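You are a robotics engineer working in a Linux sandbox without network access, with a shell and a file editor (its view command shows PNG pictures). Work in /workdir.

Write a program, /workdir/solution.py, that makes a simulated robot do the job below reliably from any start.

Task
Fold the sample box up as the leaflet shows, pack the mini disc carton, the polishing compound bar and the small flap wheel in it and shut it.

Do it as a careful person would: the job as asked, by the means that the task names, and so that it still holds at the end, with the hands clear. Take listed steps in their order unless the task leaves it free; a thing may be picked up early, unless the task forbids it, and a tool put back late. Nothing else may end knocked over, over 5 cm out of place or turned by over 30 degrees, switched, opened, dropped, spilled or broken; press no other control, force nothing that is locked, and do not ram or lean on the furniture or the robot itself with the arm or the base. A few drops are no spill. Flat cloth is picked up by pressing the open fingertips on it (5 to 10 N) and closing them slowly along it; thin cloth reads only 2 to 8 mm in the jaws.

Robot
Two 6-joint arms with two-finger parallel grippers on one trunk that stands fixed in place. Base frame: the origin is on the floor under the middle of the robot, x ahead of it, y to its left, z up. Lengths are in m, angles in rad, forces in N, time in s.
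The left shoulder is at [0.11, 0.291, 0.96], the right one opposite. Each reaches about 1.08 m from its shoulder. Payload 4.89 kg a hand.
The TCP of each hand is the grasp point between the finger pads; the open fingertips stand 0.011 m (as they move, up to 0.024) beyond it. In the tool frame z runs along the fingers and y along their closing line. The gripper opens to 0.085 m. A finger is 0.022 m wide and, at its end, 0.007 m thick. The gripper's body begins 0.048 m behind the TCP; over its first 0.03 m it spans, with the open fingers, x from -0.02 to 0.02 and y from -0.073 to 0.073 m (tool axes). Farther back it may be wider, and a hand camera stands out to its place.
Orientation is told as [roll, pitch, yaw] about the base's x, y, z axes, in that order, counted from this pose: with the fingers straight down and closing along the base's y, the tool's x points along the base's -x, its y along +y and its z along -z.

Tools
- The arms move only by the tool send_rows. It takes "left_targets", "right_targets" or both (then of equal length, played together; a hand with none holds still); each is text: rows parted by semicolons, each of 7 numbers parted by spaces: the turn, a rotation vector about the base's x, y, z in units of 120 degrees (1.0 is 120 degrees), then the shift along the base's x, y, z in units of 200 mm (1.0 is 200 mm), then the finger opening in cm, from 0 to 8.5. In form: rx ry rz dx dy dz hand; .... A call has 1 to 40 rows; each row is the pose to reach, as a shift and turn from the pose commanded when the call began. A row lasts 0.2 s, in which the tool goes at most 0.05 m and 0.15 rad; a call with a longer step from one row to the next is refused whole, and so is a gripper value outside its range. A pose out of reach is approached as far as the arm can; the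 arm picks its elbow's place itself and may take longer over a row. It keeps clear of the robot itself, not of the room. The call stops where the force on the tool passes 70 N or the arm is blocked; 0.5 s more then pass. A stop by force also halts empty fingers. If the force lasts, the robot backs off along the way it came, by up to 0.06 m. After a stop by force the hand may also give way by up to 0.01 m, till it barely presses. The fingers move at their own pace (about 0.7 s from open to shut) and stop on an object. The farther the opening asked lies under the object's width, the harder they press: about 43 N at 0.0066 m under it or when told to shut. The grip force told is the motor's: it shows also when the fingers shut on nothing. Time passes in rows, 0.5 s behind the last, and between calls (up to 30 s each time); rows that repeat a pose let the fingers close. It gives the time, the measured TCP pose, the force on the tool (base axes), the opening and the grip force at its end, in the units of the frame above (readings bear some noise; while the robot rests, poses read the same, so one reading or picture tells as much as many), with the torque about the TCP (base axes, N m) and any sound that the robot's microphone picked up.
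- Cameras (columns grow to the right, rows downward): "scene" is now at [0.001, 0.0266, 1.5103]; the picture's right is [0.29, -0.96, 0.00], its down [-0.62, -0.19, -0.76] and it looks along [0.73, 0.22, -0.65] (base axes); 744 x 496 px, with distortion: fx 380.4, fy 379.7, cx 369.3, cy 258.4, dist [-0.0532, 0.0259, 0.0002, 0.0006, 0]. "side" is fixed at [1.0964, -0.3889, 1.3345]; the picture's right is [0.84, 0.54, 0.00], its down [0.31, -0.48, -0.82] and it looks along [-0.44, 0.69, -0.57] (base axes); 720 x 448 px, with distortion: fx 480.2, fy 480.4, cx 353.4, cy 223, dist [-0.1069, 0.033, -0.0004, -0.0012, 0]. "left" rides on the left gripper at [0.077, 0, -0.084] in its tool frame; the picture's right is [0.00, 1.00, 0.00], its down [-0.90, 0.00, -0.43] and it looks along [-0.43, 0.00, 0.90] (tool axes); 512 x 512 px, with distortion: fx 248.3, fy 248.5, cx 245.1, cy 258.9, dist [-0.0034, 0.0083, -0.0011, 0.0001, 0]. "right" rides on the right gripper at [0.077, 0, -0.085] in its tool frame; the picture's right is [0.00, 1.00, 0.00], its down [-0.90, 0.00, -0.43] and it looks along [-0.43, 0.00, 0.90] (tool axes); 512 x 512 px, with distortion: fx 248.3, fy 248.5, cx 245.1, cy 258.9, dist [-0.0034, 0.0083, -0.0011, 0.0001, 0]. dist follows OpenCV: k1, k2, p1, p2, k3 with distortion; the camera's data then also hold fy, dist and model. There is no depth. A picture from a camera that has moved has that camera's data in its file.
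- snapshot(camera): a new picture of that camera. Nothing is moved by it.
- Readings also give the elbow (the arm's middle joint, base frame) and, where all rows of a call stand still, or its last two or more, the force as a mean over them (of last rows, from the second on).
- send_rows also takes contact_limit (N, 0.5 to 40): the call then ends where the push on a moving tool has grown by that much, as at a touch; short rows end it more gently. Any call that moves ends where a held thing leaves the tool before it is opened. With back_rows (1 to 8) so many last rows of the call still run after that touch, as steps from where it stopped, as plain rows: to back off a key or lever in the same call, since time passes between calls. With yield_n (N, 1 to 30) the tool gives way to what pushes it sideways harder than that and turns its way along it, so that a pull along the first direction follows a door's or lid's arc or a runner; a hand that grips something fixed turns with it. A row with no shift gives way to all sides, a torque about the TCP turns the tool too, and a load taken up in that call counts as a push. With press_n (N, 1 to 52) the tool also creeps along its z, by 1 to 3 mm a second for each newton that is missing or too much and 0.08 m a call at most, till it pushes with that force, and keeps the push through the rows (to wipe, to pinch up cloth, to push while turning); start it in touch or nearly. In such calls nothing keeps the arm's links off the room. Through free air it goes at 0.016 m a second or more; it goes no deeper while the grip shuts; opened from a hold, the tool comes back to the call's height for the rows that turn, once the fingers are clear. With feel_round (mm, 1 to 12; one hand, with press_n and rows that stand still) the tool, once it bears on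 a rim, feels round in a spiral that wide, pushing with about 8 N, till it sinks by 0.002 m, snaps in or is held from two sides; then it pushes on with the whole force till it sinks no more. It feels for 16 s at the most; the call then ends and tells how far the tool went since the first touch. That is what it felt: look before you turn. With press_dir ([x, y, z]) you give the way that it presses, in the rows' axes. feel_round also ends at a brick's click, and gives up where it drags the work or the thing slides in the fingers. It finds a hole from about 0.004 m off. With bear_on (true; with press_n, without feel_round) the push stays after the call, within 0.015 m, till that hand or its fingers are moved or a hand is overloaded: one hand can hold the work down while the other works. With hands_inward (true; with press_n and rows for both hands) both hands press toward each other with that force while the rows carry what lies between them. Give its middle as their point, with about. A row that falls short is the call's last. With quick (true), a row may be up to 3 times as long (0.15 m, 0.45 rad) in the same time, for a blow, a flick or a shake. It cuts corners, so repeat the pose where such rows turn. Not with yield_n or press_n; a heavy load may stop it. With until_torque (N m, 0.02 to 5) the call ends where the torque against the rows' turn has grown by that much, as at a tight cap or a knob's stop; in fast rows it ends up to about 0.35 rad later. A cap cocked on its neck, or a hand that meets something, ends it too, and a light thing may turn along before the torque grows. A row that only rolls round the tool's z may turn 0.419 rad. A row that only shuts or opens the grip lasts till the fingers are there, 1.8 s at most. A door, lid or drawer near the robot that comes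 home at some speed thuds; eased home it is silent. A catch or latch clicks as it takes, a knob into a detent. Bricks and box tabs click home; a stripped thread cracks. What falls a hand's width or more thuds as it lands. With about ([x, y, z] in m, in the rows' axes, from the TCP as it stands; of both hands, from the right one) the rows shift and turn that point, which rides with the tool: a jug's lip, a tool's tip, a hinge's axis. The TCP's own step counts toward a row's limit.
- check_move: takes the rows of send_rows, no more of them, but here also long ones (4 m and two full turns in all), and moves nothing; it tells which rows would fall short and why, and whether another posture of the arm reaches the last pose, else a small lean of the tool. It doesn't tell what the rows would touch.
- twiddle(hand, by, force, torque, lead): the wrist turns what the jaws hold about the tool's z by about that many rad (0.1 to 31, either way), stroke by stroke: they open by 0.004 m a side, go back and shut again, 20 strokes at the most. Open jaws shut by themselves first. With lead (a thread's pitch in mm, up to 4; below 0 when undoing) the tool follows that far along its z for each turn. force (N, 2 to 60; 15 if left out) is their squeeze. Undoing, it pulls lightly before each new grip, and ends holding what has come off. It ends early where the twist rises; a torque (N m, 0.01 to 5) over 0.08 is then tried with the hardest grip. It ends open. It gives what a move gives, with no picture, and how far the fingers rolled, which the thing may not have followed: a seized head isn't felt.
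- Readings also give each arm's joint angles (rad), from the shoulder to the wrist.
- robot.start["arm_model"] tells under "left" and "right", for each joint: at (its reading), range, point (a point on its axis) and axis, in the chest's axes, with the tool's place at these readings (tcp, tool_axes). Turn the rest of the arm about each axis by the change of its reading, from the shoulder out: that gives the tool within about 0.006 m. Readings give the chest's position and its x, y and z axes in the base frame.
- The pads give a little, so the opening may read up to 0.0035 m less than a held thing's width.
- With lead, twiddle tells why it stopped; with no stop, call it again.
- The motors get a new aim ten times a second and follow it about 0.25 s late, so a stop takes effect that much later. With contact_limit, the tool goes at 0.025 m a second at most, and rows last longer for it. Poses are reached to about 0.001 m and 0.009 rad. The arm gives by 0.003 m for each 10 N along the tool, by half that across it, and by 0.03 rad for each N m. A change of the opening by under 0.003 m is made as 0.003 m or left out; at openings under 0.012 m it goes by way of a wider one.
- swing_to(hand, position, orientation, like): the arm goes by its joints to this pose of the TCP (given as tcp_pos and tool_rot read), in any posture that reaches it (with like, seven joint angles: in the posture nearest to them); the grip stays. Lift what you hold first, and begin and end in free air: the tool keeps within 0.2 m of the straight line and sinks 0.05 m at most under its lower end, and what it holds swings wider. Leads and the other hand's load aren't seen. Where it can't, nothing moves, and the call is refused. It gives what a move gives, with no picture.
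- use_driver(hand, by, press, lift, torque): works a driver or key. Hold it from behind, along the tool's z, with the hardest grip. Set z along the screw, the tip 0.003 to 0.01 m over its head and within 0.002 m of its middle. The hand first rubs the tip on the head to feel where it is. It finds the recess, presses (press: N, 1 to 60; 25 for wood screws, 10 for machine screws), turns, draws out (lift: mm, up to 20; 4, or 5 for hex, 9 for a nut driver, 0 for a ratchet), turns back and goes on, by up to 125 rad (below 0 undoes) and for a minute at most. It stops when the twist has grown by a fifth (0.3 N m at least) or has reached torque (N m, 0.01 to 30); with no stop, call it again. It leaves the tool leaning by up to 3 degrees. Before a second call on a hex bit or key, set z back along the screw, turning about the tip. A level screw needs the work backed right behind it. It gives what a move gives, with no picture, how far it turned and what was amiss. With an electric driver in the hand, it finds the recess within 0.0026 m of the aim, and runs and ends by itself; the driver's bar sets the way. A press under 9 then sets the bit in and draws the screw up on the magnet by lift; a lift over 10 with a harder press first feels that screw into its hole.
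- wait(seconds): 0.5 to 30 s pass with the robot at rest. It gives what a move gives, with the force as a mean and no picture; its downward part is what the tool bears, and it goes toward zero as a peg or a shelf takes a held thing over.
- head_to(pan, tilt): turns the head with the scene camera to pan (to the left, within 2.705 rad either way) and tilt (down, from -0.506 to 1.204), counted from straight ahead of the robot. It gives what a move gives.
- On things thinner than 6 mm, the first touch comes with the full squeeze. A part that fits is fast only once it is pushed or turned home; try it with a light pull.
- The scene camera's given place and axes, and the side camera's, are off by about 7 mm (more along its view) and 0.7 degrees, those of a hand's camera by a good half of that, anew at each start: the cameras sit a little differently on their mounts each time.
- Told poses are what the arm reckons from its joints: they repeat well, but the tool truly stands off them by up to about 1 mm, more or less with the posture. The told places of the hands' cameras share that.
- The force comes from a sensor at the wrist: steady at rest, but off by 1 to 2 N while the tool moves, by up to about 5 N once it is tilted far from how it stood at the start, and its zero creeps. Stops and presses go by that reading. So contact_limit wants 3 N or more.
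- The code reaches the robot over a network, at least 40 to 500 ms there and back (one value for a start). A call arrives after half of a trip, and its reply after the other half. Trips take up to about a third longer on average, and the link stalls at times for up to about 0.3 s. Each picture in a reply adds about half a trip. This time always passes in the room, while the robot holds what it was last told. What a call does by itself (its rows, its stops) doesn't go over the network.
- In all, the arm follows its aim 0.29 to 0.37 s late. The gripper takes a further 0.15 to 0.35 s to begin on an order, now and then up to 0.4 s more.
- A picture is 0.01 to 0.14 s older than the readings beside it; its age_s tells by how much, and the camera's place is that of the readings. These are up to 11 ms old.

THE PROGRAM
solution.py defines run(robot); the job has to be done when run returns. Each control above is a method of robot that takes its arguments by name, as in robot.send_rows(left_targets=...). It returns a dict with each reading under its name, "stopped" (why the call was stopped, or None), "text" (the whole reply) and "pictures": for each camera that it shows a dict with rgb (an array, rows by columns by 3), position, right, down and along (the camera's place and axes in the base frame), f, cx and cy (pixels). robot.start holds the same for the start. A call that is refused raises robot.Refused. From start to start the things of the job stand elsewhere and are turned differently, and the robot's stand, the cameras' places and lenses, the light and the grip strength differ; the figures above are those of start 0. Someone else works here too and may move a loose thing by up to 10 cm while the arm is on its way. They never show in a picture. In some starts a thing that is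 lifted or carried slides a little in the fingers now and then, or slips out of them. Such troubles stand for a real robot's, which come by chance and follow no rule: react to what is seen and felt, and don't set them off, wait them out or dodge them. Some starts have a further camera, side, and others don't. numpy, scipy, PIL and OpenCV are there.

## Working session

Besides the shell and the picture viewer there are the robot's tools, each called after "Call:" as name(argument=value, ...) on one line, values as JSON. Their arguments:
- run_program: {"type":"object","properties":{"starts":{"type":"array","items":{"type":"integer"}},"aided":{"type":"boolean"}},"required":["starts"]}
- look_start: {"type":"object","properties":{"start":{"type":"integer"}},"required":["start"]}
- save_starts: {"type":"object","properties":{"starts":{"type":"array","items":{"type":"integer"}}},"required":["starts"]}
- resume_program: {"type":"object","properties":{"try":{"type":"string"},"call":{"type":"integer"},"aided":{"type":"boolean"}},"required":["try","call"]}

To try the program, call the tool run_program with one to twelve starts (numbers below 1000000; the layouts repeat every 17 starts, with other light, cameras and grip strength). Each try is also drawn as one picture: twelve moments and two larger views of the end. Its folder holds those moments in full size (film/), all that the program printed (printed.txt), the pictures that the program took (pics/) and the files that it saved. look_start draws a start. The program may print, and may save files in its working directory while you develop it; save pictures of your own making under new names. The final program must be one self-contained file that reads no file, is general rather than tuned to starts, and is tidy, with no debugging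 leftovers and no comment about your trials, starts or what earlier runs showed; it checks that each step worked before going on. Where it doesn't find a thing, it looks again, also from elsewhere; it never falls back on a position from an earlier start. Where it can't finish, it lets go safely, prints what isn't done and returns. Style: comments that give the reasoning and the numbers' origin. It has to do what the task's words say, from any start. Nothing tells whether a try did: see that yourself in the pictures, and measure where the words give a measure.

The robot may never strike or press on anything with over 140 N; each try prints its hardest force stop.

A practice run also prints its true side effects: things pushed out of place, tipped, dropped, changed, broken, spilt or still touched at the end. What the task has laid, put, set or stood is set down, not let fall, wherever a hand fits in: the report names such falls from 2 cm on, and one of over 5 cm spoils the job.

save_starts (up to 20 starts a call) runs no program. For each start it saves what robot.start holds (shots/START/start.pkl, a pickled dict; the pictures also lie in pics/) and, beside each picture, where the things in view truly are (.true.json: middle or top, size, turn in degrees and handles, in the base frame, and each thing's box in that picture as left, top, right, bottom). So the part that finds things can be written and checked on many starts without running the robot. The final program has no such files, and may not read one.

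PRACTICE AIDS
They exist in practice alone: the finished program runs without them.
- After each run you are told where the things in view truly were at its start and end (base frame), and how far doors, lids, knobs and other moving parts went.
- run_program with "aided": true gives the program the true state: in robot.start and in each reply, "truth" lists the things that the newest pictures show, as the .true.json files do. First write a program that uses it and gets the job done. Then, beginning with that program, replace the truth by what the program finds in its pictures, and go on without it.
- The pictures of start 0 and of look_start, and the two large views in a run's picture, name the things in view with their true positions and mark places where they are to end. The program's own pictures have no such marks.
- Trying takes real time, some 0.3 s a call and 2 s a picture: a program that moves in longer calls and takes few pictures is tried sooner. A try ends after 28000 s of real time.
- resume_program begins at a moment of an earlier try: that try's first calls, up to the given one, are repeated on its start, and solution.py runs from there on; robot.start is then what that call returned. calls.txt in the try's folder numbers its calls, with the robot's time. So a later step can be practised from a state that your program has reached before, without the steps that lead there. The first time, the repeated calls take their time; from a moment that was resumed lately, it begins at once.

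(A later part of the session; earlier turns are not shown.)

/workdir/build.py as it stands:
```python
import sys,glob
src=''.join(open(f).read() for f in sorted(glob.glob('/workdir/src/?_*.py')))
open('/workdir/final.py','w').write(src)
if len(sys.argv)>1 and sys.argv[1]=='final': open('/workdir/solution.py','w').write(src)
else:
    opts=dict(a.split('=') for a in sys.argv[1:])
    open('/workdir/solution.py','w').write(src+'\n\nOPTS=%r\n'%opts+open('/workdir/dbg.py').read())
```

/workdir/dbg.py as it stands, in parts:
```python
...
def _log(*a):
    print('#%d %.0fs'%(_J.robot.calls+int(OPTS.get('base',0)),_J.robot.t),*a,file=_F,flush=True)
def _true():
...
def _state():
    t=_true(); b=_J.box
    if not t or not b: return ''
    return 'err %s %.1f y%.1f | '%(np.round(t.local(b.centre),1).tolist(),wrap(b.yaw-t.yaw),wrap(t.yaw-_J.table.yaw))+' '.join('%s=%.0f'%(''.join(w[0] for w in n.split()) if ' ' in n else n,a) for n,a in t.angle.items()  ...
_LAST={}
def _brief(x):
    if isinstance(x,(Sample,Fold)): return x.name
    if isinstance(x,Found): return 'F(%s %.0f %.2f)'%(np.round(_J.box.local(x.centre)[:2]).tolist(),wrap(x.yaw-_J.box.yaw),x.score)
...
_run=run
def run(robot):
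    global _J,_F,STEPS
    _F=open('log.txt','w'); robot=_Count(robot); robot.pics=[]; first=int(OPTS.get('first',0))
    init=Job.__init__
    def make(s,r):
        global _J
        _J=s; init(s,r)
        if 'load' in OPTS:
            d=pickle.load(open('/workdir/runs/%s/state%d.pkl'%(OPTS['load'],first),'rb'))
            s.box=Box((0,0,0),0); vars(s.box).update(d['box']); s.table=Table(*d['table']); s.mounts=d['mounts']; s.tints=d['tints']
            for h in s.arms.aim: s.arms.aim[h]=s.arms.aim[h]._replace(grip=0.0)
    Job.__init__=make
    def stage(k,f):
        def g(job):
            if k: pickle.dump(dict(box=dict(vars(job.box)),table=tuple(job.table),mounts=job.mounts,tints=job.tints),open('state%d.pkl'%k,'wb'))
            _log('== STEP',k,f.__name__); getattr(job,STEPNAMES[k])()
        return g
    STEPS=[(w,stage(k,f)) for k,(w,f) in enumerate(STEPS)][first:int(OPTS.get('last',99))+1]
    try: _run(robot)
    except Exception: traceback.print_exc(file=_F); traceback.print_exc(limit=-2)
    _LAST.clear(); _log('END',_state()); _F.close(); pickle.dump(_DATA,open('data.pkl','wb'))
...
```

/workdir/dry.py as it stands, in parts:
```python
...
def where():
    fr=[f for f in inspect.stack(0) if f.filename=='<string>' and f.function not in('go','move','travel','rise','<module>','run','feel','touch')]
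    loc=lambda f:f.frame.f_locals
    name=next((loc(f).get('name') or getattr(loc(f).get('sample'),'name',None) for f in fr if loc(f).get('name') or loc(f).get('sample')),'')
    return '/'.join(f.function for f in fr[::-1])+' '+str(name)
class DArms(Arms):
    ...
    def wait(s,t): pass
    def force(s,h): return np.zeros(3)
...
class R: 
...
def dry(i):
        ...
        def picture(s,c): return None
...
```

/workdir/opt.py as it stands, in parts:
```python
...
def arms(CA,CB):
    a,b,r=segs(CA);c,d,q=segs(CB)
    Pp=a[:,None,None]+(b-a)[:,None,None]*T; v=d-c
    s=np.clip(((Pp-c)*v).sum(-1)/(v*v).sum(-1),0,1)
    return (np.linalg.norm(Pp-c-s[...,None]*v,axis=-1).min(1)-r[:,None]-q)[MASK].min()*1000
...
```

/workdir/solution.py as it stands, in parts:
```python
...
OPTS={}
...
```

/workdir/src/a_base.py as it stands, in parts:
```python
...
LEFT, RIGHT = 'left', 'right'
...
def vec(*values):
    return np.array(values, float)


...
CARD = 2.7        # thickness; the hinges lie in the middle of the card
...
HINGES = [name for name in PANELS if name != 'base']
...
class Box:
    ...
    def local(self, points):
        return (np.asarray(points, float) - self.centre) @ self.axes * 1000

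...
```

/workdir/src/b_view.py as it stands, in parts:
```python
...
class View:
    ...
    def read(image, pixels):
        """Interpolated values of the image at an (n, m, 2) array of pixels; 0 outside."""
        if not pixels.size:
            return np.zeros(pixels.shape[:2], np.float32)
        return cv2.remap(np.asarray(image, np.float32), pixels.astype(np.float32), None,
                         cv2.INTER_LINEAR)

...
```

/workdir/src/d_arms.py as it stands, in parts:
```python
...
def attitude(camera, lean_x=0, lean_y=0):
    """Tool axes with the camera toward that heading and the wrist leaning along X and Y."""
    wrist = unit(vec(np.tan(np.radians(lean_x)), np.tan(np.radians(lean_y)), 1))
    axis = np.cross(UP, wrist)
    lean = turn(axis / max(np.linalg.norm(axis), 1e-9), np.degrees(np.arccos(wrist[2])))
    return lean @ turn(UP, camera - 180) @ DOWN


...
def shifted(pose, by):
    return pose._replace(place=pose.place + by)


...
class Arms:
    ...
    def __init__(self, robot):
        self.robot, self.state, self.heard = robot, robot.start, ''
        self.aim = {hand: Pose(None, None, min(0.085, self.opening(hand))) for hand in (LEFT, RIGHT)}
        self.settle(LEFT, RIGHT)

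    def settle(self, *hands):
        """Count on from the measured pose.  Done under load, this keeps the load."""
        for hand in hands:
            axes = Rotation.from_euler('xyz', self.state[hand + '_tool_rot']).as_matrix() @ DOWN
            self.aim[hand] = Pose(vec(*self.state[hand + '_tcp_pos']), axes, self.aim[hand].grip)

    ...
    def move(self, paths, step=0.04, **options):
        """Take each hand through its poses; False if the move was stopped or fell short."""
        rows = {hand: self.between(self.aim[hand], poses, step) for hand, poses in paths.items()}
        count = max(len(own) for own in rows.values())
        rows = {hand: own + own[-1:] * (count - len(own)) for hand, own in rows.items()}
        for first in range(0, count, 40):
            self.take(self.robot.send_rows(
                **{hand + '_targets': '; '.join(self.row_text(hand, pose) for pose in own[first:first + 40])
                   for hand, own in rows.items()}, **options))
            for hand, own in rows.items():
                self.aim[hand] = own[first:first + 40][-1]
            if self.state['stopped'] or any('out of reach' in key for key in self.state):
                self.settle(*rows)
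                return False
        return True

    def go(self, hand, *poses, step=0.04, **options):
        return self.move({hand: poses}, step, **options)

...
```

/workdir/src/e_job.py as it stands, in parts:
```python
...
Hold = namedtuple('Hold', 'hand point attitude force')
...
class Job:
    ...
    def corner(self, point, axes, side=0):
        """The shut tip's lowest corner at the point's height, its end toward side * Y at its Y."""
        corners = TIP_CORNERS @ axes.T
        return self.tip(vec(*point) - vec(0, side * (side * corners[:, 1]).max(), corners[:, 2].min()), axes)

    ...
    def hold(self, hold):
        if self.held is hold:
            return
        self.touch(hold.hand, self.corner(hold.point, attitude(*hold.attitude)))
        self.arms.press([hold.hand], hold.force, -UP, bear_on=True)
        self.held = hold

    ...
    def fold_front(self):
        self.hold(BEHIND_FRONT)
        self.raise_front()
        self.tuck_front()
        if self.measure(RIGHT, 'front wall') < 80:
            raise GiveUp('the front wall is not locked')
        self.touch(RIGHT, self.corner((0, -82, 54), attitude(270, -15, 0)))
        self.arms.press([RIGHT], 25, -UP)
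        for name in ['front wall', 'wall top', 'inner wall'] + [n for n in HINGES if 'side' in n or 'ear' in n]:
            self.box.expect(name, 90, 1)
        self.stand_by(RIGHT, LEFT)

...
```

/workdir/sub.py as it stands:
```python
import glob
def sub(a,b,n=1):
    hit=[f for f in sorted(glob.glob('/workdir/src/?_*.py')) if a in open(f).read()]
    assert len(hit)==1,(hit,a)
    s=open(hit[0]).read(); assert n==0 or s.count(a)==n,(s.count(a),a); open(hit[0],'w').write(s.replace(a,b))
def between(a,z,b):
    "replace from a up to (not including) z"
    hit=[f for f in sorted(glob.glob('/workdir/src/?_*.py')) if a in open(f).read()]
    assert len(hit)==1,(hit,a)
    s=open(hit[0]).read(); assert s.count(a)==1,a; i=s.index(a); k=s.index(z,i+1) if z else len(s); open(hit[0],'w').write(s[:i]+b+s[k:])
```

```bash
cd /workdir; for r in 029 031 032 033 035; do echo "--- $r"; tail -n +3 runs/${r}_start13/solution.py | cut -c1-220; sed -e 's/\[0\.[0-9]*, 0\.[0-9]*\]//' -e 's/  */ /g' runs/${r}_start13/printed.txt | cut -c1-130 | head -24; done
```

```text
--- 029
def run(robot):
    j=make(robot); j.look(); HIDE.append('back ear'); front(j)
#5 lift r=50.7 z0=3.1 F0=[ 0.9 -12.1 3.4] e [0.1 0.8 3.1] F [ -0.8 -11.8 8.5] -2.0 iw=36 lfe=88 ls=85 rfe=86 rs=84 wt=18 
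#6 rest e [0. 0. 0.] F [0.4 0.4 0.6] -2.0 iw=13 lfe=88 ls=85 rfe=86 rs=84 wt=4 
#8 80 e [ 0.4 -0.7 0.1] F [ 0.2 -2.2 1. ] -2.0 fw=64 iw=26 lfe=88 ls=85 rfe=86 rs=84 wt=13 
#9 (-88, 88) e [ 0.5 -0.8 0.8] F [ 1.1 -2.5 2.5] -2.0 fw=75 iw=26 lfe=88 ls=85 rfe=87 rs=84 wt=12 
#10 (-78, 79) e [ 0.2 -0.5 1.7] F [ 0.4 -2.1 3.1] -2.0 fw=86 iw=23 lfe=89 ls=85 rfe=89 rs=84 wt=10 
#11 (-72, 73) e [ 0.6 -0.2 1. ] F [ 0.5 -2.9 4.3] -2.0 fw=90 iw=25 lfe=90 ls=85 rfe=91 rs=84 wt=12 
#12 (-67, 68) e [ 0.4 -1.4 2.9] F [ 1.2 -3.6 7.2] -2.0 fw=91 iw=30 lfe=91 ls=85 rfe=91 rs=84 wt=17 
#13 (-64, 62) e [0.3 0.1 4.3] F [-0. -1.7 9.7] -2.0 fw=91 iw=34 lfe=92 ls=85 rfe=92 rs=84 wt=29 
#14 (-62, 56) e [0.3 0.3 3.6] F [1.3 0.4 8.9] -2.0 fw=89 iw=34 lfe=91 ls=85 rfe=92 rs=84 wt=50 
#15 (-61, 50) e [ 0.5 -0.1 5.3] F [ 1.2 -0.2 10.7] -2.0 fw=88 iw=33 lfe=92 ls=86 rfe=94 rs=85 wt=65 
#16 (-60, 44) e [0.4 0.5 4.7] F [ 0.7 -0.6 9.6] -2.0 fw=90 iw=28 lfe=93 ls=89 rfe=93 rs=89 wt=88 
#17 (-58, 38) e [0.8 0.4 5.5] F [ 0.7 0.6 11.1] -2.0 fw=91 iw=29 lfe=93 ls=90 rfe=93 rs=90 wt=98 
#18 dwell e [0.9 0.4 5.3] F [ 0.7 0.5 10.7] -2.0 fw=90 iw=29 lfe=90 ls=90 rfe=90 rs=90 wt=98 
--- 031
def run(robot):
    j=make(robot); j.look(); HIDE.append('back ear'); lean=-18; h=Rr; j.g[h]=0
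    O=orient(180,lean,0);  dz=11*abs(np.sin(D(lean)))
    j.p[h]=j.p[h]-V(0,0,0.0052)
    B=lambda y,z: j.tip((0,y+6.5,z+dz),O)      # trailing corner
    for w in((-58,34),(-54,27),(-57,21),(-62,19),(-66,19),(-70,19),(-74,19),(-78,19),(-82,19)):
        j.go(h,B(*w),step=0.004); j.rep(h,str(w))
    print(j.last['text'][-300:])
    j.snap('side')
    j.go(h,B(-60,20),B(-50,80),step=0.01); j.rep(h,'off'); j.snap('side')
#2 (-58, 34) e [-0.6 -0.4 1.6] F [ 0.9 -0.3 3.9] -2.0 fw=90 iw=28 lfe=90 ls=90 rs=90 wt=97 
#3 (-54, 27) e [-0.6 -0.3 1.7] F [ 0.2 -0.4 5.2] -2.0 fw=90 iw=32 lfe=90 ls=90 rs=90 wt=98 
#4 (-57, 21) e [-0.5 0.5 3.1] F [0.7 1.3 7. ] -2.0 fw=90 iw=40 lfe=90 ls=90 rs=90 wt=98 
#5 (-62, 19) e [-0.7 1.4 1.5] F [1.8 3.6 5.2] -2.0 fw=90 iw=52 lfe=90 ls=90 rs=90 wt=98 
#6 (-66, 19) e [-0.6 2. 0.1] F [1.4 7. 1.9] -2.0 fw=90 iw=59 lfe=90 ls=90 rs=90 wt=98 
#7 (-70, 19) e [-0.7 4.2 0.2] F [ 3.5 12.2 2. ] -2.0 fw=89 iw=62 lfe=90 ls=90 rs=90 wt=97 
#8 (-74, 19) e [-0.9 5.2 1.6] F [ 1.8 16.3 2.7] -2.0 fw=89 iw=63 lfe=90 ls=90 rs=90 wt=97 
#9 (-78, 19) e [-1.3 7.3 1.8] F [ 2.6 21.7 2.4] -3.0 fw=89 iw=63 lfe=90 ls=90 rs=90 wt=97 
#10 (-82, 19) e [-1.6 8.9 1.8] F [ 3.8 25.8 0.5] -3.0 fw=89 iw=63 lfe=90 ls=90 rs=90 wt=96 
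s: [0.515, 0.836, 0.0, 1.443, 2.559, 1.716, 0.532]
right_elbow: [0.3311, -0.258, 1.2448]
right joints allow a turn about the tool's z of: [2.443, -3.491]
chest position: [-0.0008, 0.0, 0.96]
chest axes: [[1.0, 0.0, 0.0007], [0.0, 1.0, -0.0001], [-0.0007, 0.0001, 1.0]]
head pan, tilt: [-0.319, 0.789]
#12 off e [-0.8 -1.6 -0.3] F [ 0. -0.6 0.1] -3.0 fw=52 iw=34 lfe=88 ls=90 rs=90 wt=58 
--- 032
def run(robot):
    j=make(robot); j.look(); HIDE.extend(['back ear','right']); front(j)
#5 lift r=52.1 z0=0.8 F0=[ -0.1 -13.1 3.6] e [0.5 1.3 4. ] F [ -0.2 -13.6 11.9] -2.0 iw=44 lfe=88 ls=85 wt=12 
#6 rest e [0. 0. 0.] F [ 0.5 -0.1 0.8] -2.0 iw=18 lfe=88 ls=85 
#8 80 e [ 0.1 -0.4 0.9] F [-0.3 -2.9 2. ] -2.0 fw=57 iw=38 lfe=88 ls=85 wt=12 
#9 (-88, 88) e [ 0.4 -0.1 1.4] F [ 1.3 -2.8 2.8] -2.0 fw=69 iw=37 lfe=88 ls=85 wt=12 
#10 (-78, 79) e [0.6 0.1 2.1] F [ 1.1 -2. 4.3] -2.0 fw=79 iw=36 lfe=88 ls=85 wt=11 
#11 (-72, 73) e [ 0.9 -0.5 1.5] F [ 1.4 -2.2 4.2] -2.0 fw=90 iw=30 lfe=90 ls=85 wt=8 
#12 (-67, 68) e [ 0.9 -0.7 3. ] F [ 1.4 -4.1 5.9] -2.0 fw=91 iw=38 lfe=93 ls=85 wt=14 
#13 (-63, 62) e [ 0.8 -0.7 3.9] F [ 1.4 -2.8 7.6] -2.0 fw=91 iw=42 lfe=94 ls=85 wt=24 
#14 (-58, 56) e [ 0.9 -0.9 2.7] F [ 0.4 -3.9 6.4] -2.0 fw=91 iw=43 lfe=101 ls=85 wt=42 
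#15 (-54, 50) e [ 1. -1.5 5.8] F [-0.1 -6.1 11.4] -2.0 fw=92 iw=35 lfe=110 ls=85 wt=55 
#16 (-50, 44) e [ 1.7 -2.5 10.9] F [ -3.2 -12.6 22.9] -2.0 fw=92 iw=33 lfe=113 ls=85 wt=56 
#17 (-62, 37) e [ 2.7 -2.9 14.3] F [ 0.4 -12.3 27.4] -2.0 fw=92 iw=44 lfe=112 ls=85 wt=52 
#18 (-54, 27) e [ 3.3 -2.5 21.4] F [ -2.5 -15.6 41.3] -2.0 fw=91 iw=47 lfe=112 ls=86 wt=52 
#19 (-54, 17) e [ 3.1 -2.7 29.6] F [ -4.2 -17.1 54.7] -2.0 fw=91 iw=50 lfe=112 ls=88 wt=53 
#20 (-58, 9) e [0.2 1.4 1.8] F [0.2 1.2 3.8] -2.0 fw=88 iw=83 lfe=90 ls=92 wt=70 
#21 (-63, 6) e [0.4 1.4 1.3] F [-0.3 1.7 3.3] -2.0 fw=88 iw=90 lfe=90 ls=92 wt=70 
#22 (-68, 7) e [ 0.3 0.3 -0.8] F [ 0.6 3.1 -0.4] -2.0 fw=89 iw=97 lfe=90 ls=92 wt=70 
#23 (-73, 8) e [ 0.4 0.9 -0.7] F [0.2 3.1 0.7] -2.0 fw=89 iw=103 lfe=90 ls=92 wt=70 
#24 (-78, 9) e [ 0.3 1.4 -1.1] F [1.9 6. 0.2] -2.0 fw=90 iw=108 lfe=90 ls=92 wt=70 
#25 (-83, 10) e [-0.2 3.7 -1.9] F [ 1.9 12.4 0.1] -2.0 fw=90 iw=111 lfe=90 ls=92 wt=69 
#27 off e [-0.1 -0.4 0.3] F [ 0.1 -0.3 -0.4] -3.0 fw=52 iw=61 lfe=88 ls=92 wt=39 
--- 033
def run(robot):
    j=make(robot); j.look(); HIDE.extend(['back ear','right']); h=Rr; j.g[h]=0
    print(j.where(h))
    for d in [(0,0,4),(0,0,4),(0,-3,0),(0,0,-3),(0,0,-3),(0,0,-3),(0,0,-3),(0,0,-3),(0,2,-3),(0,2,0),(0,2,0),(0,3,0),(0,5,0)]:
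        j.go(h,(j.p[h]+j.B@V(*d)/1000,),step=0.002); j.rep(h,str(j.where(h).round())+str([k for k in j.last if 'sound' in k or 'mic' in k]))
    j.go(h,(j.p[h]+j.B@V(0,15,10)/1000,),(j.p[h]+j.B@V(0,25,80)/1000,),step=0.01); j.rep(h,'off'); j.snap('side')
[ -0.37701924 -68.43063875 11.0548062 ]
#2 [ -0. -68. 15.][] e [-0.6 -0.5 -1.2] F [ 1.4 10.9 -6.1] -3.0 fw=90 iw=112 lfe=90 ls=92 wt=68 
#3 [ -0. -68. 19.][] e [-0.6 -0.9 -1.5] F [ 1.4 10.8 -6.5] -3.0 fw=90 iw=112 lfe=90 ls=92 wt=68 
#4 [ -0. -71. 19.][] e [-0.6 1. -1.1] F [ 0.9 14.8 -7.2] -3.0 fw=90 iw=113 lfe=90 ls=92 wt=67 
#5 [ -0. -71. 16.][] e [-0.6 0.8 1.9] F [-0.6 13.4 -1. ] -3.0 fw=90 iw=113 lfe=90 ls=92 wt=67 
#6 [ -0. -71. 13.][] e [-0.6 0.8 4.9] F [-1.8 12.9 4.4] -3.0 fw=90 iw=113 lfe=90 ls=92 wt=67 
#7 [ -0. -71. 10.][] e [-0.5 1. 6.4] F [-1.5 12.4 7.6] -3.0 fw=90 iw=113 lfe=90 ls=92 wt=67 
#8 [ -0. -71. 7.][] e [0.4 0.8 6.6] F [-1.2 11.8 8. ] -3.0 fw=90 iw=112 lfe=90 ls=92 wt=67 
#9 [ -0. -71. 4.][] e [0.3 0.9 7.3] F [ 0.2 11.5 8.1] -3.0 fw=90 iw=112 lfe=90 ls=92 wt=68 
#10 [ -0. -69. 1.][] e [ 0.4 -0.8 4.6] F [0.3 7.2 5.3] -3.0 fw=90 iw=112 lfe=90 ls=92 wt=68 
#11 [ -0. -67. 1.][] e [ 0.7 -2.9 3.8] F [-0.7 2.5 4.4] -3.0 fw=90 iw=112 lfe=90 ls=92 wt=68 
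#12 [ -0. -65. 1.][] e [ 0.7 -4.7 3.5] F [ 0.4 -0.3 5.4] -3.0 fw=90 iw=112 lfe=90 ls=92 wt=68 
#13 [ -0. -62. 1.][] e [ 1.3 -4.3 3.7] F [-0.8 -1.3 5. ] -3.0 fw=90 iw=111 lfe=90 ls=92 wt=66 
#14 [ -0. -57. 1.][] e [ 1.6 -4.6 3.4] F [-0.3 -1. 4.2] -3.0 fw=89 iw=107 lfe=90 ls=92 wt=63 
#15 off e [ 0.7 -3.8 2.3] F [ 0.7 -0.6 -0.1] -3.0 fw=52 iw=67 lfe=88 ls=92 wt=38 
--- 035
def run(robot):
    j=make(robot); j.look(); HIDE.extend(['back ear','right']); h=Rr; j.g[h]=0
    O=orient(270,-15,8)
    j.last=j.r.wait(seconds=20); j.rep(h,'wait')
    j.go(h,j.corner((0,-70,65),O,1)); j.go(h,j.corner((0,-70,45),O,1),contact_limit=5,step=0.002); j.rep(h,'touch'+str(j.where(h)))
    for n in(15,25,40):
        j.press(h,n,V(0,0,-1),10); j.rep(h,str(j.where(h).round(1))); print([l for l in j.last['text'].split('\n') if not l.startswith(('left','right','chest','head'))])
    j.up(h); j.rep(h,'off')
    j.last=j.r.wait(seconds=20); j.rep(h,'wait'); j.standby(L); j.standby(Rr); j.snap('side'); j.snap('scene')
#2 wait e [ 0. 0. -0.2] F [-0.1 -0.3 -0.2] -3.0 fw=90 iw=99 lfe=90 ls=92 wt=80 ['heard: click, click']
#4 touch[ 3.63498393e-02 -8.12776947e+01 5.57005945e+01] e [0. 0. 0.] F [-1.1 0.9 2.9] -3.0 fw=90 iw=99 lfe=90 ls=92 wt=80 
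#5 [ -0.1 -80.6 53.9] e [0. 0. 0.] F [-3.7 -1.2 14.5] -3.0 fw=90 iw=92 lfe=90 ls=92 wt=87 
['t: 343.4']
#6 [ 0.1 -80.2 53.4] e [0. 0. 0.] F [-5.9 -3.3 25.2] -3.0 fw=90 iw=85 lfe=90 ls=92 wt=94 
['t: 346.3']
#7 [ 0.2 -80.1 53.2] e [0. 0. 0.] F [-7.9 -3.8 40. ] -3.0 fw=90 iw=85 lfe=90 ls=92 wt=94 
['t: 349.1']
#8 off e [0. 0. 0.] F [-0.4 -0.3 0.3] -3.0 fw=90 iw=85 lfe=90 ls=92 wt=94 
#9 wait e [-0. 0.1 0.2] F [ 0. -0.4 0.3] -3.0 fw=90 iw=85 lfe=90 ls=92 wt=94 
```

```bash
cd /workdir
python3 - <<'E'
from sub import *
sub("[n for n in HINGES if 'side' in n or 'ear' in n]","[n for n in HINGES if n.endswith(('side', 'ear'))]")
s=open('dbg.py').read()
s=s.replace("(''.join(w[0] for w in n.split()) if ' ' in n else n,a)","(_AB.get(n) or ''.join(w[0] for w in n.split()),a)")
s=s.replace("_LAST={}\n","_LAST={}\n_AB={'front wall':'A','wall top':'B','inner wall':'C','lid':'lid','flap':'flap'}\n")
s=s.replace("    try: _run(robot)","""    try:
        if 'exp' in OPTS:
            exec(open('/workdir/exp.py').read(),globals()); j=Job(robot); globals()[OPTS['exp']](j)
        else: _run(robot)""")
open('dbg.py','w').write(s)
E
cat > exp.py <<'E'
def truebox(j):
    j.picture('scene'); t=_true(); j.box.centre[:2]=t.centre[:2]; j.box.centre[2]=0.74; j.box.yaw=t.yaw
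def rep(j,h,tag):
    t=_true(); e=(vec(*j.arms.state[h+'_tcp_pos'])-j.arms.aim[h].place)@j.box.axes*1000
    a=t.angle
    _log(tag,'e',e.round(1)[1:],'F',(j.arms.force(h)@j.box.axes).round(1),'dY %.1f'%j.box.local(t.centre)[1],'A%.0f B%.0f C%.0f th%.0f ears %.0f %.0f'%(a['front wall'],a['wall top'],a['inner wall'],a['front wall']+a['wall top']+a['inner wall']-180,a['near front ear'],a['far front ear']))
def unload(j,h): j.arms.aim[h]=shifted(j.arms.aim[h],-j.arms.force(h)*0.00048)
def tuck1(j):
    truebox(j); unload(j,RIGHT); rep(j,RIGHT,str(j.where(RIGHT).round(1)))
    j.hold(Hold(LEFT,(0,68,CARD),(180,0,35),40))
    for y,z,ly in ((-69,46,0),(-65,54,0),(-58,59,5),(-52,59,10),(-47,52,15),(-45,44,20),(-46,35,25),(-49,26,25),(-53,18,25),(-57,12,25),(-62,8,25),(-67,7,25),(-72,7,25),(-77,8,25),(-82,9,25),(-86,10,25)):
        j.arms.go(RIGHT,j.corner((0,y,z),attitude(180,-18,ly),-1),step=0.004); rep(j,RIGHT,(y,z))
        if np.linalg.norm(j.arms.force(RIGHT))>35: break
    j.picture('scene'); j.picture('right')
    j.arms.go(RIGHT,j.corner((0,-60,14),attitude(180,-18,25),-1),j.corner((0,-40,80),attitude(180,-18,15),-1),step=0.01); rep(j,RIGHT,'off')
    j.arms.wait(5); rep(j,RIGHT,'off')
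E
python3 build.py load=049_start13 first=4 base=145 exp=tuck1; sed -n 143,147p runs/049_start13/calls.txt
```

```text
143 357.8 s send_rows
144 359.0 s send_rows
145 365.6 s wait
146 368.4 s send_rows
147 372.2 s send_rows
```

Call:
resume_program(try="049_start13", call=145, aided=true)

```text
start 13: the program ran to its end; ended at 405 s after 25 calls; force stops 0; side effects: sample box is still touched; picture: runs/050_start13/film.png
truly, at the start (base frame, m): sample box middle [0.73, -0.069, 0.741], turned -3.0 degrees; mini disc carton middle [0.683, -0.404, 0.75], turned 58.0 degrees; sample box inside top [0.73, -0.067, 0.743], turned -3.0 degrees; polishing compound bar middle [0.845, -0.463, 0.75], turned -105.0 degrees; small flap wheel middle [0.89, -0.325, 0.75], turned -159.0 degrees; sample box left back ear middle [0.619, 0.048, 0.741], turned to 0.0 degrees (shut 90.0, open 0.0); sample box left lid wing middle [0.635, 0.159, 0.741], turned to 0.0 degrees (shut 90.0, open 0.0); sample box back wall middle [0.736, 0.043, 0.741], turned to -0.0 degrees (shut 90.0, open 0.0); sample box lid middle [0.741, 0.15, 0.741], turned to 0.0 degrees (shut 90.0, open 0.0); sample box left side middle [0.613, -0.063, 0.741], turned to 0.0 degrees (shut 90.0, open 0.0); sample box right back ear middle [0.853, 0.037, 0.741], turned to 0.0 degrees (shut 90.0, open 0.0); sample box lid flap middle [0.747, 0.252, 0.741], turned to 0.0 degrees (shut 90.0, open 0.0); sample box right lid wing middle [0.848, 0.148, 0.741], turned to 0.0 degrees (shut 90.0, open 0.0); sample box left front ear middle [0.608, -0.176, 0.741], turned to -0.0 degrees (shut 90.0, open 0.0); sample box right side middle [0.847, -0.075, 0.741], turned to 0.0 degrees (shut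 90.0, open 0.0); sample box front wall middle [0.725, -0.181, 0.741], turned to -0.0 degrees (shut 90.0, open 0.0)
truly, at the end (base frame, m): sample box middle [0.668, 0.134, 0.741], turned -1.0 degrees; mini disc carton middle [0.683, -0.404, 0.75], turned 58.0 degrees; sample box inside top [0.668, 0.136, 0.743], turned -1.0 degrees; polishing compound bar middle [0.845, -0.463, 0.75], turned -105.0 degrees; small flap wheel middle [0.89, -0.325, 0.75], turned -159.0 degrees; sample box back wall middle [0.669, 0.246, 0.741], turned to 0.3 degrees (shut 90.0, open 0.0); sample box right back ear middle [0.732, 0.217, 0.767], turned to 89.4 degrees (shut 90.0, open 0.0); sample box left back ear middle [0.606, 0.217, 0.767], turned to 91.7 degrees (shut 90.0, open 0.0); sample box inner wall middle [0.667, 0.028, 0.808], turned to 15.5 degrees (shut 90.0, open 0.0); sample box wall top middle [0.667, 0.015, 0.783], turned to 56.3 degrees (shut 90.0, open 0.0); sample box left front ear middle [0.605, 0.051, 0.767], turned to 88.3 degrees (shut 90.0, open 0.0); sample box front wall middle [0.667, 0.03, 0.761], turned to 48.9 degrees (shut 90.0, open 0.0); sample box left side middle [0.577, 0.135, 0.767], turned to 90.5 degrees (shut 90.0, open 0.0); sample box right side middle [0.76, 0.133, 0.767], turned to 90.5 degrees (shut 90.0, open 0.0); sample box right front ear middle [0.729, 0.049, 0.767], turned to 87.6 degrees (shut 90.0, open 0.0); sample box lid middle [0.67, 0.353, 0.742], turned to -0.3 degrees (shut 90.0, open 0.0)
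truly, parts that move: sample box left back ear turns from 90 (shut) to 0 (open) degrees: 0 at the start, -68.6 to 155 on the way, 91.7 at the end; sample box left lid wing turns from 90 (shut) to 0 (open) degrees: 0 at the start, 0 to 0.7 on the way, 0.5 at the end; sample box back wall turns from 90 (shut) to 0 (open) degrees: -0 at the start, -0 to 0.3 on the way, 0.3 at the end; sample box lid turns from 90 (shut) to 0 (open) degrees: 0 at the start, -0.3 to 0 on the way, -0.3 at the end; sample box left side turns from 90 (shut) to 0 (open) degrees: 0 at the start, 0 to 157.8 on the way, 90.5 at the end; sample box right back ear turns from 90 (shut) to 0 (open) degrees: 0 at the start, -68.3 to 150.9 on the way, 89.4 at the end; sample box lid flap turns from 90 (shut) to 0 (open) degrees: 0 at the start, 0 to 0.3 on the way, 0.3 at the end; sample box right lid wing turns from 90 (shut) to 0 (open) degrees: 0 at the start, 0 to 0.6 on the way, 0.5 at the end
```

```bash
cd /workdir; cut -c1-150 $(ls -d runs/* | tail -1)/log.txt
```

```text
#146 0s [ -1.2 -66.   40.8] e [0.9 5.5] F [ 0.6  1.8 11.4] dY 0.0 A90 B98 C31 th39 ears 90 90
#149 372s touch left -> -0.001582  err [-0.2, 0.5, 0.0] -0.0 y-0.5 | A=90 B=97 C=26 ns=90 nfe=90 nbe=92 fs=90 ffe=90 fbe=89 
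#151 376s (-69, 46) e [0.4 6. ] F [ 0.5 -1.2  2.3] dY -0.3 A86 B82 C21 th9 ears 89 89
#152 378s (-65, 54) e [1.5 5.8] F [ 0.  -0.8  1.3] dY -0.3 A78 B77 C20 th-6 ears 89 89
#153 379s (-58, 59) e [1.1 5.8] F [ 0.6 -0.6  1.4] dY 0.0 A71 B76 C20 th-13 ears 89 89
#154 381s (-52, 59) e [1.3 5.3] F [ 0.2 -1.2  0.4] dY 0.0 A52 B58 C16 th-54 ears 88 88
#155 382s (-47, 52) e [0.7 5.3] F [-0.2 -1.1  0.4] dY 0.0 A52 B58 C16 th-54 ears 88 88
#156 384s (-45, 44) e [1.3 5.6] F [-0.1 -0.8  0.6] dY 0.0 A52 B58 C16 th-55 ears 88 88
#157 385s (-46, 35) e [1.4 5.7] F [-0.4 -0.7  0. ] dY 0.0 A52 B58 C16 th-55 ears 88 88
#158 386s (-49, 26) e [1.3 5.3] F [-0.3 -0.7  0.4] dY 0.0 A52 B58 C16 th-55 ears 88 88
#159 388s (-53, 18) e [1.6 5.9] F [-0.5 -0.2  0.4] dY 0.0 A52 B58 C16 th-55 ears 88 88
#160 389s (-57, 12) e [1.7 5.7] F [-0.1 -0.5  0.5] dY 0.0 A52 B58 C16 th-55 ears 88 88
#161 390s (-62, 8) e [1.6 5.4] F [-0.4 -0.4  0.5] dY 0.0 A52 B58 C16 th-55 ears 88 88
#162 391s (-67, 7) e [1.9 5.9] F [-0.2 -0.4 -0.4] dY 0.0 A52 B58 C16 th-55 ears 88 88
#163 393s (-72, 7) e [1.3 5.2] F [-0.4 -0.4 -0.1] dY 0.0 A52 B58 C16 th-55 ears 88 88
#164 394s (-77, 8) e [1.4 5.1] F [-0.2 -0.3 -0.3] dY 0.0 A52 B58 C16 th-55 ears 88 88
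#165 395s (-82, 9) e [1.6 5.3] F [-0.4 -0.1 -0.2] dY 0.0 A51 B58 C16 th-56 ears 88 88
#166 396s (-86, 10) e [1.3 5.7] F [-0.2 -0.2 -0.1] dY 0.0 A49 B56 C16 th-59 ears 88 88
#169 399s off e [1.  5.6] F [-0.4 -0.8 -0.1] dY 0.0 A49 B56 C16 th-59 ears 88 88
#170 405s   dwell [[-4.0, -3.0, 40.0], [-0.0, -1.0, -1.0]] err [-1.6, -0.0, 0.0] 0.2 y-0.7 | A=49 B=56 C=16 ffe=88
#170 405s off e [1.3 5.7] F [-0.4 -0.5 -0.6] dY 0.0 A49 B56 C16 th-59 ears 88 88
#170 405s END err [-1.6, -0.0, 0.0] 0.2 y-0.7 | A=49 B=56 C=16 ns=90 nfe=88 nbe=92 fs=90 ffe=88 fbe=89
```

```bash
cd /workdir; for r in 026 027 028; do echo "--- $r"; tail -n +4 runs/${r}_start13/solution.py | cut -c1-220; sed -e 's/\[0\.[0-9]*, 0\.[0-9]*\]//' -e 's/ [lr]fe=[0-9]*//g' -e 's/ [lr]s=[0-9]*//g' -e 's/e \[[^]]*\]//' -e 's/  */ /g' runs/${r}_start13/printed.txt | cut -c1-100 | head -22; done
```

```text
--- 026
    j=make(robot); j.look(); HIDE.append('back ear'); front(j)
#5 lift r=105.6 z0=3.1 F0=[-0.3 -8.9 3.3] F [ 0.1 -1.1 0.3] -2.0 tilt 0 
#6 rest F [ 0.7 -0.3 0.5] -2.0 tilt 0 
#8 80 F [ 0.3 -0.9 0.5] -2.0 tilt 0 
#9 (-92, 84) F [ 0. -1. 0.6] -2.0 tilt 0 
#10 (-88, 64) F [ 0.7 -0.5 1.1] -2.0 tilt 0 
#11 (-82, 64) F [ 0.5 -1.2 0.6] -2.0 tilt 0 
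#12 (-76, 63) F [ 0.6 -1.4 0.9] -2.0 tilt 0 
#13 (-72, 59) F [ 0.5 -1. 0.9] -2.0 tilt 0 
#14 (-70, 54) F [ 0.3 -0.5 0.9] -2.0 tilt 0 
#15 (-70, 48) F [ 0.5 -0.9 1.1] -2.0 tilt 0 
#16 (-71, 43) F [ 0.7 -0.2 1.2] -2.0 tilt 0 
#17 dwell F [ 0.6 -0.4 0.8] -2.0 tilt 0 
--- 027
    j=make(robot); j.look(); HIDE.append('back ear'); front(j)
#5 lift r=104.8 z0=3.1 F0=[ -0.1 -15.1 3.8] F [ 0.5 -1. 0.6] -2.0 iw=-2 wt=3 
#6 rest F [ 0.6 -0.4 0.6] -2.0 iw=-2 wt=3 
#8 80 F [ 0.5 -1. 0.4] -2.0 wt=3 
#9 (-92, 84) F [ 0. -1. 0.7] -2.0 wt=3 
#10 (-88, 64) F [ 0.7 -0.5 1.1] -2.0 wt=3 
#11 (-82, 64) F [ 0.3 -1. 0.6] -2.0 wt=3 
#12 (-76, 63) F [ 0.6 -1.3 0.8] -2.0 wt=3 
#13 (-72, 59) F [ 0.5 -1.1 0.8] -2.0 wt=3 
#14 (-70, 54) F [ 0.3 -0.7 0.8] -2.0 wt=3 
#15 (-70, 48) F [ 0.5 -0.9 1.2] -2.0 wt=3 
#16 (-71, 43) F [ 0.5 -0.1 1.1] -2.0 wt=3 
#17 dwell F [ 0.4 -0.3 0.8] -2.0 wt=3 
--- 028
    j=make(robot); j.look(); HIDE.append('back ear'); front(j)
#5 lift r=50.7 z0=3.1 F0=[ 0.9 -12.1 3.4] F [ -1.1 -12.2 9.4] -2.0 iw=37 wt=16 
#6 rest F [0.7 0. 0.8] -2.0 iw=14 wt=3 
#8 80 F [ 1. -2.3 1.5] -2.0 fw=64 iw=28 wt=12 
#9 (-88, 90) F [-0.2 -2.4 1.7] -2.0 fw=73 iw=28 wt=12 
#10 (-84, 64) F [ 0.8 -2.2 3.6] -2.0 fw=90 iw=21 wt=7 
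#11 (-80, 64) F [ 0.9 -5.5 2.9] -2.0 fw=91 iw=21 wt=10 
#12 (-76, 63) F [ 0.3 -8. 3.2] -2.0 fw=92 iw=25 wt=14 
#13 (-72, 59) F [-0.3 -8.5 7.1] -2.0 fw=94 iw=27 wt=17 
#14 (-70, 54) F [-1.5 -6.3 14. ] -2.0 fw=97 iw=27 wt=18 
#15 (-70, 48) F [-3.2 -3.7 23.4] -2.0 fw=99 iw=26 wt=18 
#16 (-71, 43) F [-2. -1.8 27.3] -2.0 fw=101 iw=24 wt=19 
#17 dwell F [ 0.7 -1.7 13.5] -2.0 fw=108 iw=16 wt=11 
```

```bash
cd /workdir; for r in $(grep -lE "iw=(9[0-9]|1[0-9][0-9])" runs/0[012]*/printed.txt); do echo "--- $r"; grep -E "iw=" $r | sed -e 's/\[0\.[0-9]*, 0\.[0-9]*\]//' -e 's/ [lr][fb]e=[-0-9]*//g' -e 's/ [lr]s=[0-9]*//g' -e 's/e \[[^]]*\]//' -e 's/  */ /g' | cut -c1-90 | head -12; done | head -70
```

```text
--- runs/023_start13/printed.txt
#77 lift r=50.3 z0=3.3 F0=[ -0.6 -14.1 3.1] F [ 1.7 -7.9 8.9] -1.0 tilt 0 iw=52 wt=16 
#80 -70 F [ 0.6 -2.3 3.6] -1.0 tilt 0 fw=80 iw=56 wt=16 
#81 -52 F [ 0.7 -4.4 4.2] -1.0 tilt 0 fw=92 iw=56 wt=16 
#82 z56 F [ -0.5 -11.2 16.3] -1.0 tilt 0 fw=92 iw=71 wt=14 
#83 z46 F [ -2.5 -12.8 27. ] -1.0 tilt 0 fw=92 iw=76 wt=16 
#84 z36 F [ -3.9 -10.2 38.7] -1.0 tilt 0 fw=92 iw=82 wt=16 
#86 dwell F [ 1.1 -0.5 3.4] -1.0 tilt 0 fw=90 iw=111 wt=16 
#87 rest F [ 0.4 -0.3 0.3] -1.0 tilt 0 fw=51 iw=64 wt=6 
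--- runs/024_start13/printed.txt
#3 in F [ 1.3 -1.1 0.7] -1.0 tilt 0 fw=51 iw=64 wt=6 
#5 (-100, 30, 50, 70) w71 F [ 2.5 -3.4 0.5] -1.0 tilt 0 fw=67 iw=64 wt=6 
#6 (-88, 32, 48, 60) w66 F [ 1. -10.5 1.2] -1.0 tilt 0 fw=80 iw=67 wt=2 
#8 (-88, 35, 30, 50) w56 F [ 3. -9. 0.] [0.704, 0.116, 0.742] -1.0 tilt 0 fw=78 iw=92 wt=2
#9 (-88, 35, 15, 42) w49 F [ 0.5 -7. 0.6] [0.704, 0.116, 0.742] -1.0 tilt 0 fw=78 iw=107 w
#11 (-88, 28, 0, 33) w47 F [ 3. -2.3 4.9] -1.0 tilt 0 fw=83 iw=115 wt=5 
#13 (-88, 18, 0, 20) w40 F [ 4.3 11.9 1.1] -1.0 tilt 0 fw=86 iw=128 wt=5 
#14 (-88, 10, 0, 13) w25 F [3.7 0.6 1.3] -1.0 tilt 0 fw=90 iw=137 wt=19 
#15 shut F [2.8 7.3 0.4] -1.0 tilt 0 fw=91 iw=134 wt=26 
#17 up F [ 0.2 -0.5 -0.2] -1.0 tilt 0 fw=52 iw=78 wt=10 
--- runs/025_start13/printed.txt
#80 lift r=50.2 z0=3.2 F0=[ -1.1 -12.2 4.1] F [ 0.1 -11.9 8.4] -2.0 tilt 0 iw=34 wt=18 
#81 rest F [0.7 0.1 0.7] -2.0 tilt 0 iw=12 wt=4 
#83 -130 F [ 2.1 -4.2 1.3] -2.0 tilt 0 fw=23 iw=68 wt=25 
#84 (-100, 59) F [ 1.5 -4.2 2.9] -2.0 tilt 0 fw=44 iw=81 wt=25 
#85 (-85, 59) F [ 1.1 -2.9 3.2] -2.0 tilt 0 fw=56 iw=84 wt=25 
#86 (-72, 58) F [ 0.5 -2.7 3.2] -2.0 tilt 0 fw=66 iw=84 wt=24 
#87 (-62, 54) F [-0.4 -2.2 3.9] -2.0 tilt 0 fw=74 iw=86 wt=24 
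#88 (-58, 46) F [ 0.3 -1.6 5.1] -2.0 tilt 0 fw=80 iw=94 wt=24 
#89 (-56, 36) F [-0.5 -0. 5.9] -2.0 tilt 0 fw=85 iw=107 wt=24 
#90 dwell F [ 0.1 -0.1 4.9] -2.0 tilt 0 fw=85 iw=109 wt=24 
#92 rest F [ 0.5 -0.2 0.4] -2.0 tilt 0 fw=48 iw=63 wt=11 
```

```bash
cd /workdir; python3 - <<'E'
from sub import *
sub("                self.settle(*rows)\n                return False","                self.settle(LEFT, RIGHT)\n                return False")
E
cat >> exp.py <<'E'
def follow(j,path,lx=-18):
    for y,z,ly in path:
        j.arms.go(RIGHT,j.corner((0,y,z),attitude(180,lx,ly),-1),step=0.004); rep(j,RIGHT,(y,z))
        if np.linalg.norm(j.arms.force(RIGHT))>35: break
def off(j):
    j.picture('scene')
    j.arms.go(RIGHT,j.corner((0,-60,14),attitude(180,-18,25),-1),j.corner((0,-40,80),attitude(180,-18,15),-1),step=0.01); rep(j,RIGHT,'off')
    j.arms.wait(5)
def tuck2(j):
    truebox(j)
    j.hold(Hold(LEFT,(0,68,CARD),(180,0,35),40)); rep(j,RIGHT,str(j.where(RIGHT).round(1)))
    follow(j,((-66,39,3),(-58,34,10),(-52,28,17),(-51,21,25),(-54,14,25),(-59,8,25),(-64,6,25),(-69,7.5,25),(-74,9,25),(-79,11,25),(-84,13,25),(-88,14,25)))
    off(j)
E
python3 build.py load=049_start13 first=4 base=145 exp=tuck2
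```

```text
(no output)
```

Call:
resume_program(try="049_start13", call=145, aided=true)

```text
start 13: the program ran to its end; ended at 399 s after 20 calls; force stops 0; side effects: sample box is still touched; picture: runs/051_start13/film.png
truly, at the start (base frame, m): sample box middle [0.73, -0.069, 0.741], turned -3.0 degrees; mini disc carton middle [0.683, -0.404, 0.75], turned 58.0 degrees; sample box inside top [0.73, -0.067, 0.743], turned -3.0 degrees; polishing compound bar middle [0.845, -0.463, 0.75], turned -105.0 degrees; small flap wheel middle [0.89, -0.325, 0.75], turned -159.0 degrees; sample box left back ear middle [0.619, 0.048, 0.741], turned to 0.0 degrees (shut 90.0, open 0.0); sample box left lid wing middle [0.635, 0.159, 0.741], turned to 0.0 degrees (shut 90.0, open 0.0); sample box back wall middle [0.736, 0.043, 0.741], turned to -0.0 degrees (shut 90.0, open 0.0); sample box lid middle [0.741, 0.15, 0.741], turned to 0.0 degrees (shut 90.0, open 0.0); sample box left side middle [0.613, -0.063, 0.741], turned to 0.0 degrees (shut 90.0, open 0.0); sample box right back ear middle [0.853, 0.037, 0.741], turned to 0.0 degrees (shut 90.0, open 0.0); sample box lid flap middle [0.747, 0.252, 0.741], turned to 0.0 degrees (shut 90.0, open 0.0); sample box right lid wing middle [0.848, 0.148, 0.741], turned to 0.0 degrees (shut 90.0, open 0.0); sample box left front ear middle [0.608, -0.176, 0.741], turned to -0.0 degrees (shut 90.0, open 0.0); sample box right side middle [0.847, -0.075, 0.741], turned to 0.0 degrees (shut 90.0, open 0.0); sample box front wall middle [0.725, -0.181, 0.741], turned to -0.0 degrees (shut 90.0, open 0.0)
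truly, at the end (base frame, m): sample box middle [0.669, 0.131, 0.741], turned -1.0 degrees; mini disc carton middle [0.683, -0.404, 0.75], turned 58.0 degrees; sample box inside top [0.669, 0.132, 0.743], turned -1.0 degrees; polishing compound bar middle [0.845, -0.463, 0.75], turned -105.0 degrees; small flap wheel middle [0.89, -0.325, 0.75], turned -159.0 degrees; sample box back wall middle [0.671, 0.243, 0.742], turned to 0.5 degrees (shut 90.0, open 0.0); sample box left back ear middle [0.607, 0.214, 0.767], turned to 91.6 degrees (shut 90.0, open 0.0); sample box right back ear middle [0.733, 0.213, 0.767], turned to 89.4 degrees (shut 90.0, open 0.0); sample box inner wall middle [0.667, 0.036, 0.802], turned to 36.5 degrees (shut 90.0, open 0.0); sample box wall top middle [0.667, 0.014, 0.785], turned to 58.0 degrees (shut 90.0, open 0.0); sample box left front ear middle [0.605, 0.048, 0.767], turned to 88.3 degrees (shut 90.0, open 0.0); sample box front wall middle [0.667, 0.028, 0.762], turned to 52.0 degrees (shut 90.0, open 0.0); sample box left side middle [0.578, 0.132, 0.767], turned to 90.5 degrees (shut 90.0, open 0.0); sample box right front ear middle [0.729, 0.045, 0.767], turned to 87.8 degrees (shut 90.0, open 0.0); sample box right side middle [0.76, 0.129, 0.767], turned to 90.5 degrees (shut 90.0, open 0.0); sample box lid middle [0.672, 0.35, 0.742], turned to -0.5 degrees (shut 90.0, open 0.0)
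truly, parts that move: sample box left back ear turns from 90 (shut) to 0 (open) degrees: 0 at the start, 0 to 91.7 on the way, 91.6 at the end; sample box left lid wing turns from 90 (shut) to 0 (open) degrees: 0 at the start, 0 to 0.5 on the way, 0.5 at the end; sample box back wall turns from 90 (shut) to 0 (open) degrees: -0 at the start, -0 to 0.8 on the way, 0.5 at the end; sample box lid turns from 90 (shut) to 0 (open) degrees: 0 at the start, -1 to 0 on the way, -0.5 at the end; sample box left side turns from 90 (shut) to 0 (open) degrees: 0 at the start, 0 to 90.5 on the way, 90.5 at the end; sample box right back ear turns from 90 (shut) to 0 (open) degrees: 0 at the start, 0 to 89.4 on the way, 89.4 at the end; sample box lid flap turns from 90 (shut) to 0 (open) degrees: 0 at the start, 0 to 0 on the way, 0 at the end; sample box right lid wing turns from 90 (shut) to 0 (open) degrees: 0 at the start, 0 to 0.4 on the way, 0.4 at the end
```

```bash
cd /workdir; cut -c1-150 $(ls -d runs/* | tail -1)/log.txt
```

```text
#149 372s touch left -> -0.001482  err [-0.0, 0.4, 0.0] -0.0 y-0.4 | A=90 B=97 C=26 ns=90 nfe=90 nbe=92 fs=90 fbe=89 
#150 375s [ -0.4 -63.6  47.6] e [-0.6  0.9] F [1.2 0.  5.1] dY -0.3 A89 B96 C25 th30 ears 90 nan
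#151 376s (-66, 39) e [-0.8  1.5] F [ 0.4 -0.4  7. ] dY -0.3 A89 B97 C28 th34 ears 90 nan
#152 378s (-58, 34) e [-0.6  0.7] F [1.5 0.2 3.4] dY -0.3 A89 B97 C28 th34 ears 90 nan
#153 379s (-52, 28) e [-0.4  0.4] F [-0.1 -0.5  3.2] dY -0.3 A89 B97 C29 th35 ears 90 nan
#154 380s (-51, 21) e [-0.9  0.3] F [ 0.8 -0.4  4.1] dY -0.3 A89 B98 C34 th41 ears 90 nan
#155 382s (-54, 14) e [-0.2  0.3] F [0.7 1.5 3.7] dY -0.3 A89 B98 C43 th49 ears 90 nan
#156 383s (-59, 8) e [0.1 0.4] F [-0.3  1.7  3.8] dY -0.3 A89 B98 C53 th59 ears 90 nan
#157 384s (-64, 6) e [ 0.4 -0.5] F [-0.6  2.3  1.6] dY -0.3 A89 B98 C60 th66 ears 90 nan
#158 385s (-69, 7.5) e [ 2.9 -1.4] F [ 0.9 10.9 -1.8] dY -0.3 A89 B97 C62 th68 ears 90 nan
#159 387s (-74, 9) e [ 5.7 -0.3] F [ 2.4 18.2 -0.9] dY -1.3 A89 B96 C63 th68 ears 90 nan
#160 388s (-79, 11) e [ 7.7 -0.2] F [ 1.5 23.6 -1.2] dY -3.5 A89 B96 C64 th69 ears 90 nan
#161 389s (-84, 13) e [9.8 0.2] F [ 1.9 28.  -2.8] dY -4.9 A89 B95 C65 th69 ears 90 nan
#162 390s (-88, 14) e [11.4  0.6] F [ 2.7 32.3 -2.3] dY -6.7 A89 B94 C67 th70 ears 90 nan
#164 393s off e [-1.5 -1.6] F [ 0.2 -0.6  0. ] dY -4.7 A52 B58 C36 th-34 ears 88 nan
#165 399s   dwell [[-1.0, -11.0, 39.0], [-0.0, -1.0, 0.0]] err [-2.1, 3.5, 0.0] 0.5 y-0.9 | A=52 B=58 C=36
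#165 399s END err [-2.1, 3.5, 0.0] 0.5 y-0.9 | A=52 B=58 C=36 ns=90 nfe=88 nbe=92 fs=90 fbe=89
```

```bash
cd /workdir; cat >> exp.py <<'E'
def tuck3(j):
    truebox(j)
    j.hold(Hold(LEFT,(0,68,CARD),(180,0,35),40))
    follow(j,((-68,51,0),(-63,55,0),(-57,56,0),(-52,54,3),(-48,49,8),(-46,42,13),(-47,32,19),(-50,21,25),(-54,14,25),(-59,8,25),(-64,6,25),(-69,6.5,25),(-74,7.5,25),(-79,9,25),(-84,10,25),(-88,11,25)))
    off(j)
E
python3 build.py load=049_start13 first=4 base=145 exp=tuck3
```

```text
(no output)
```

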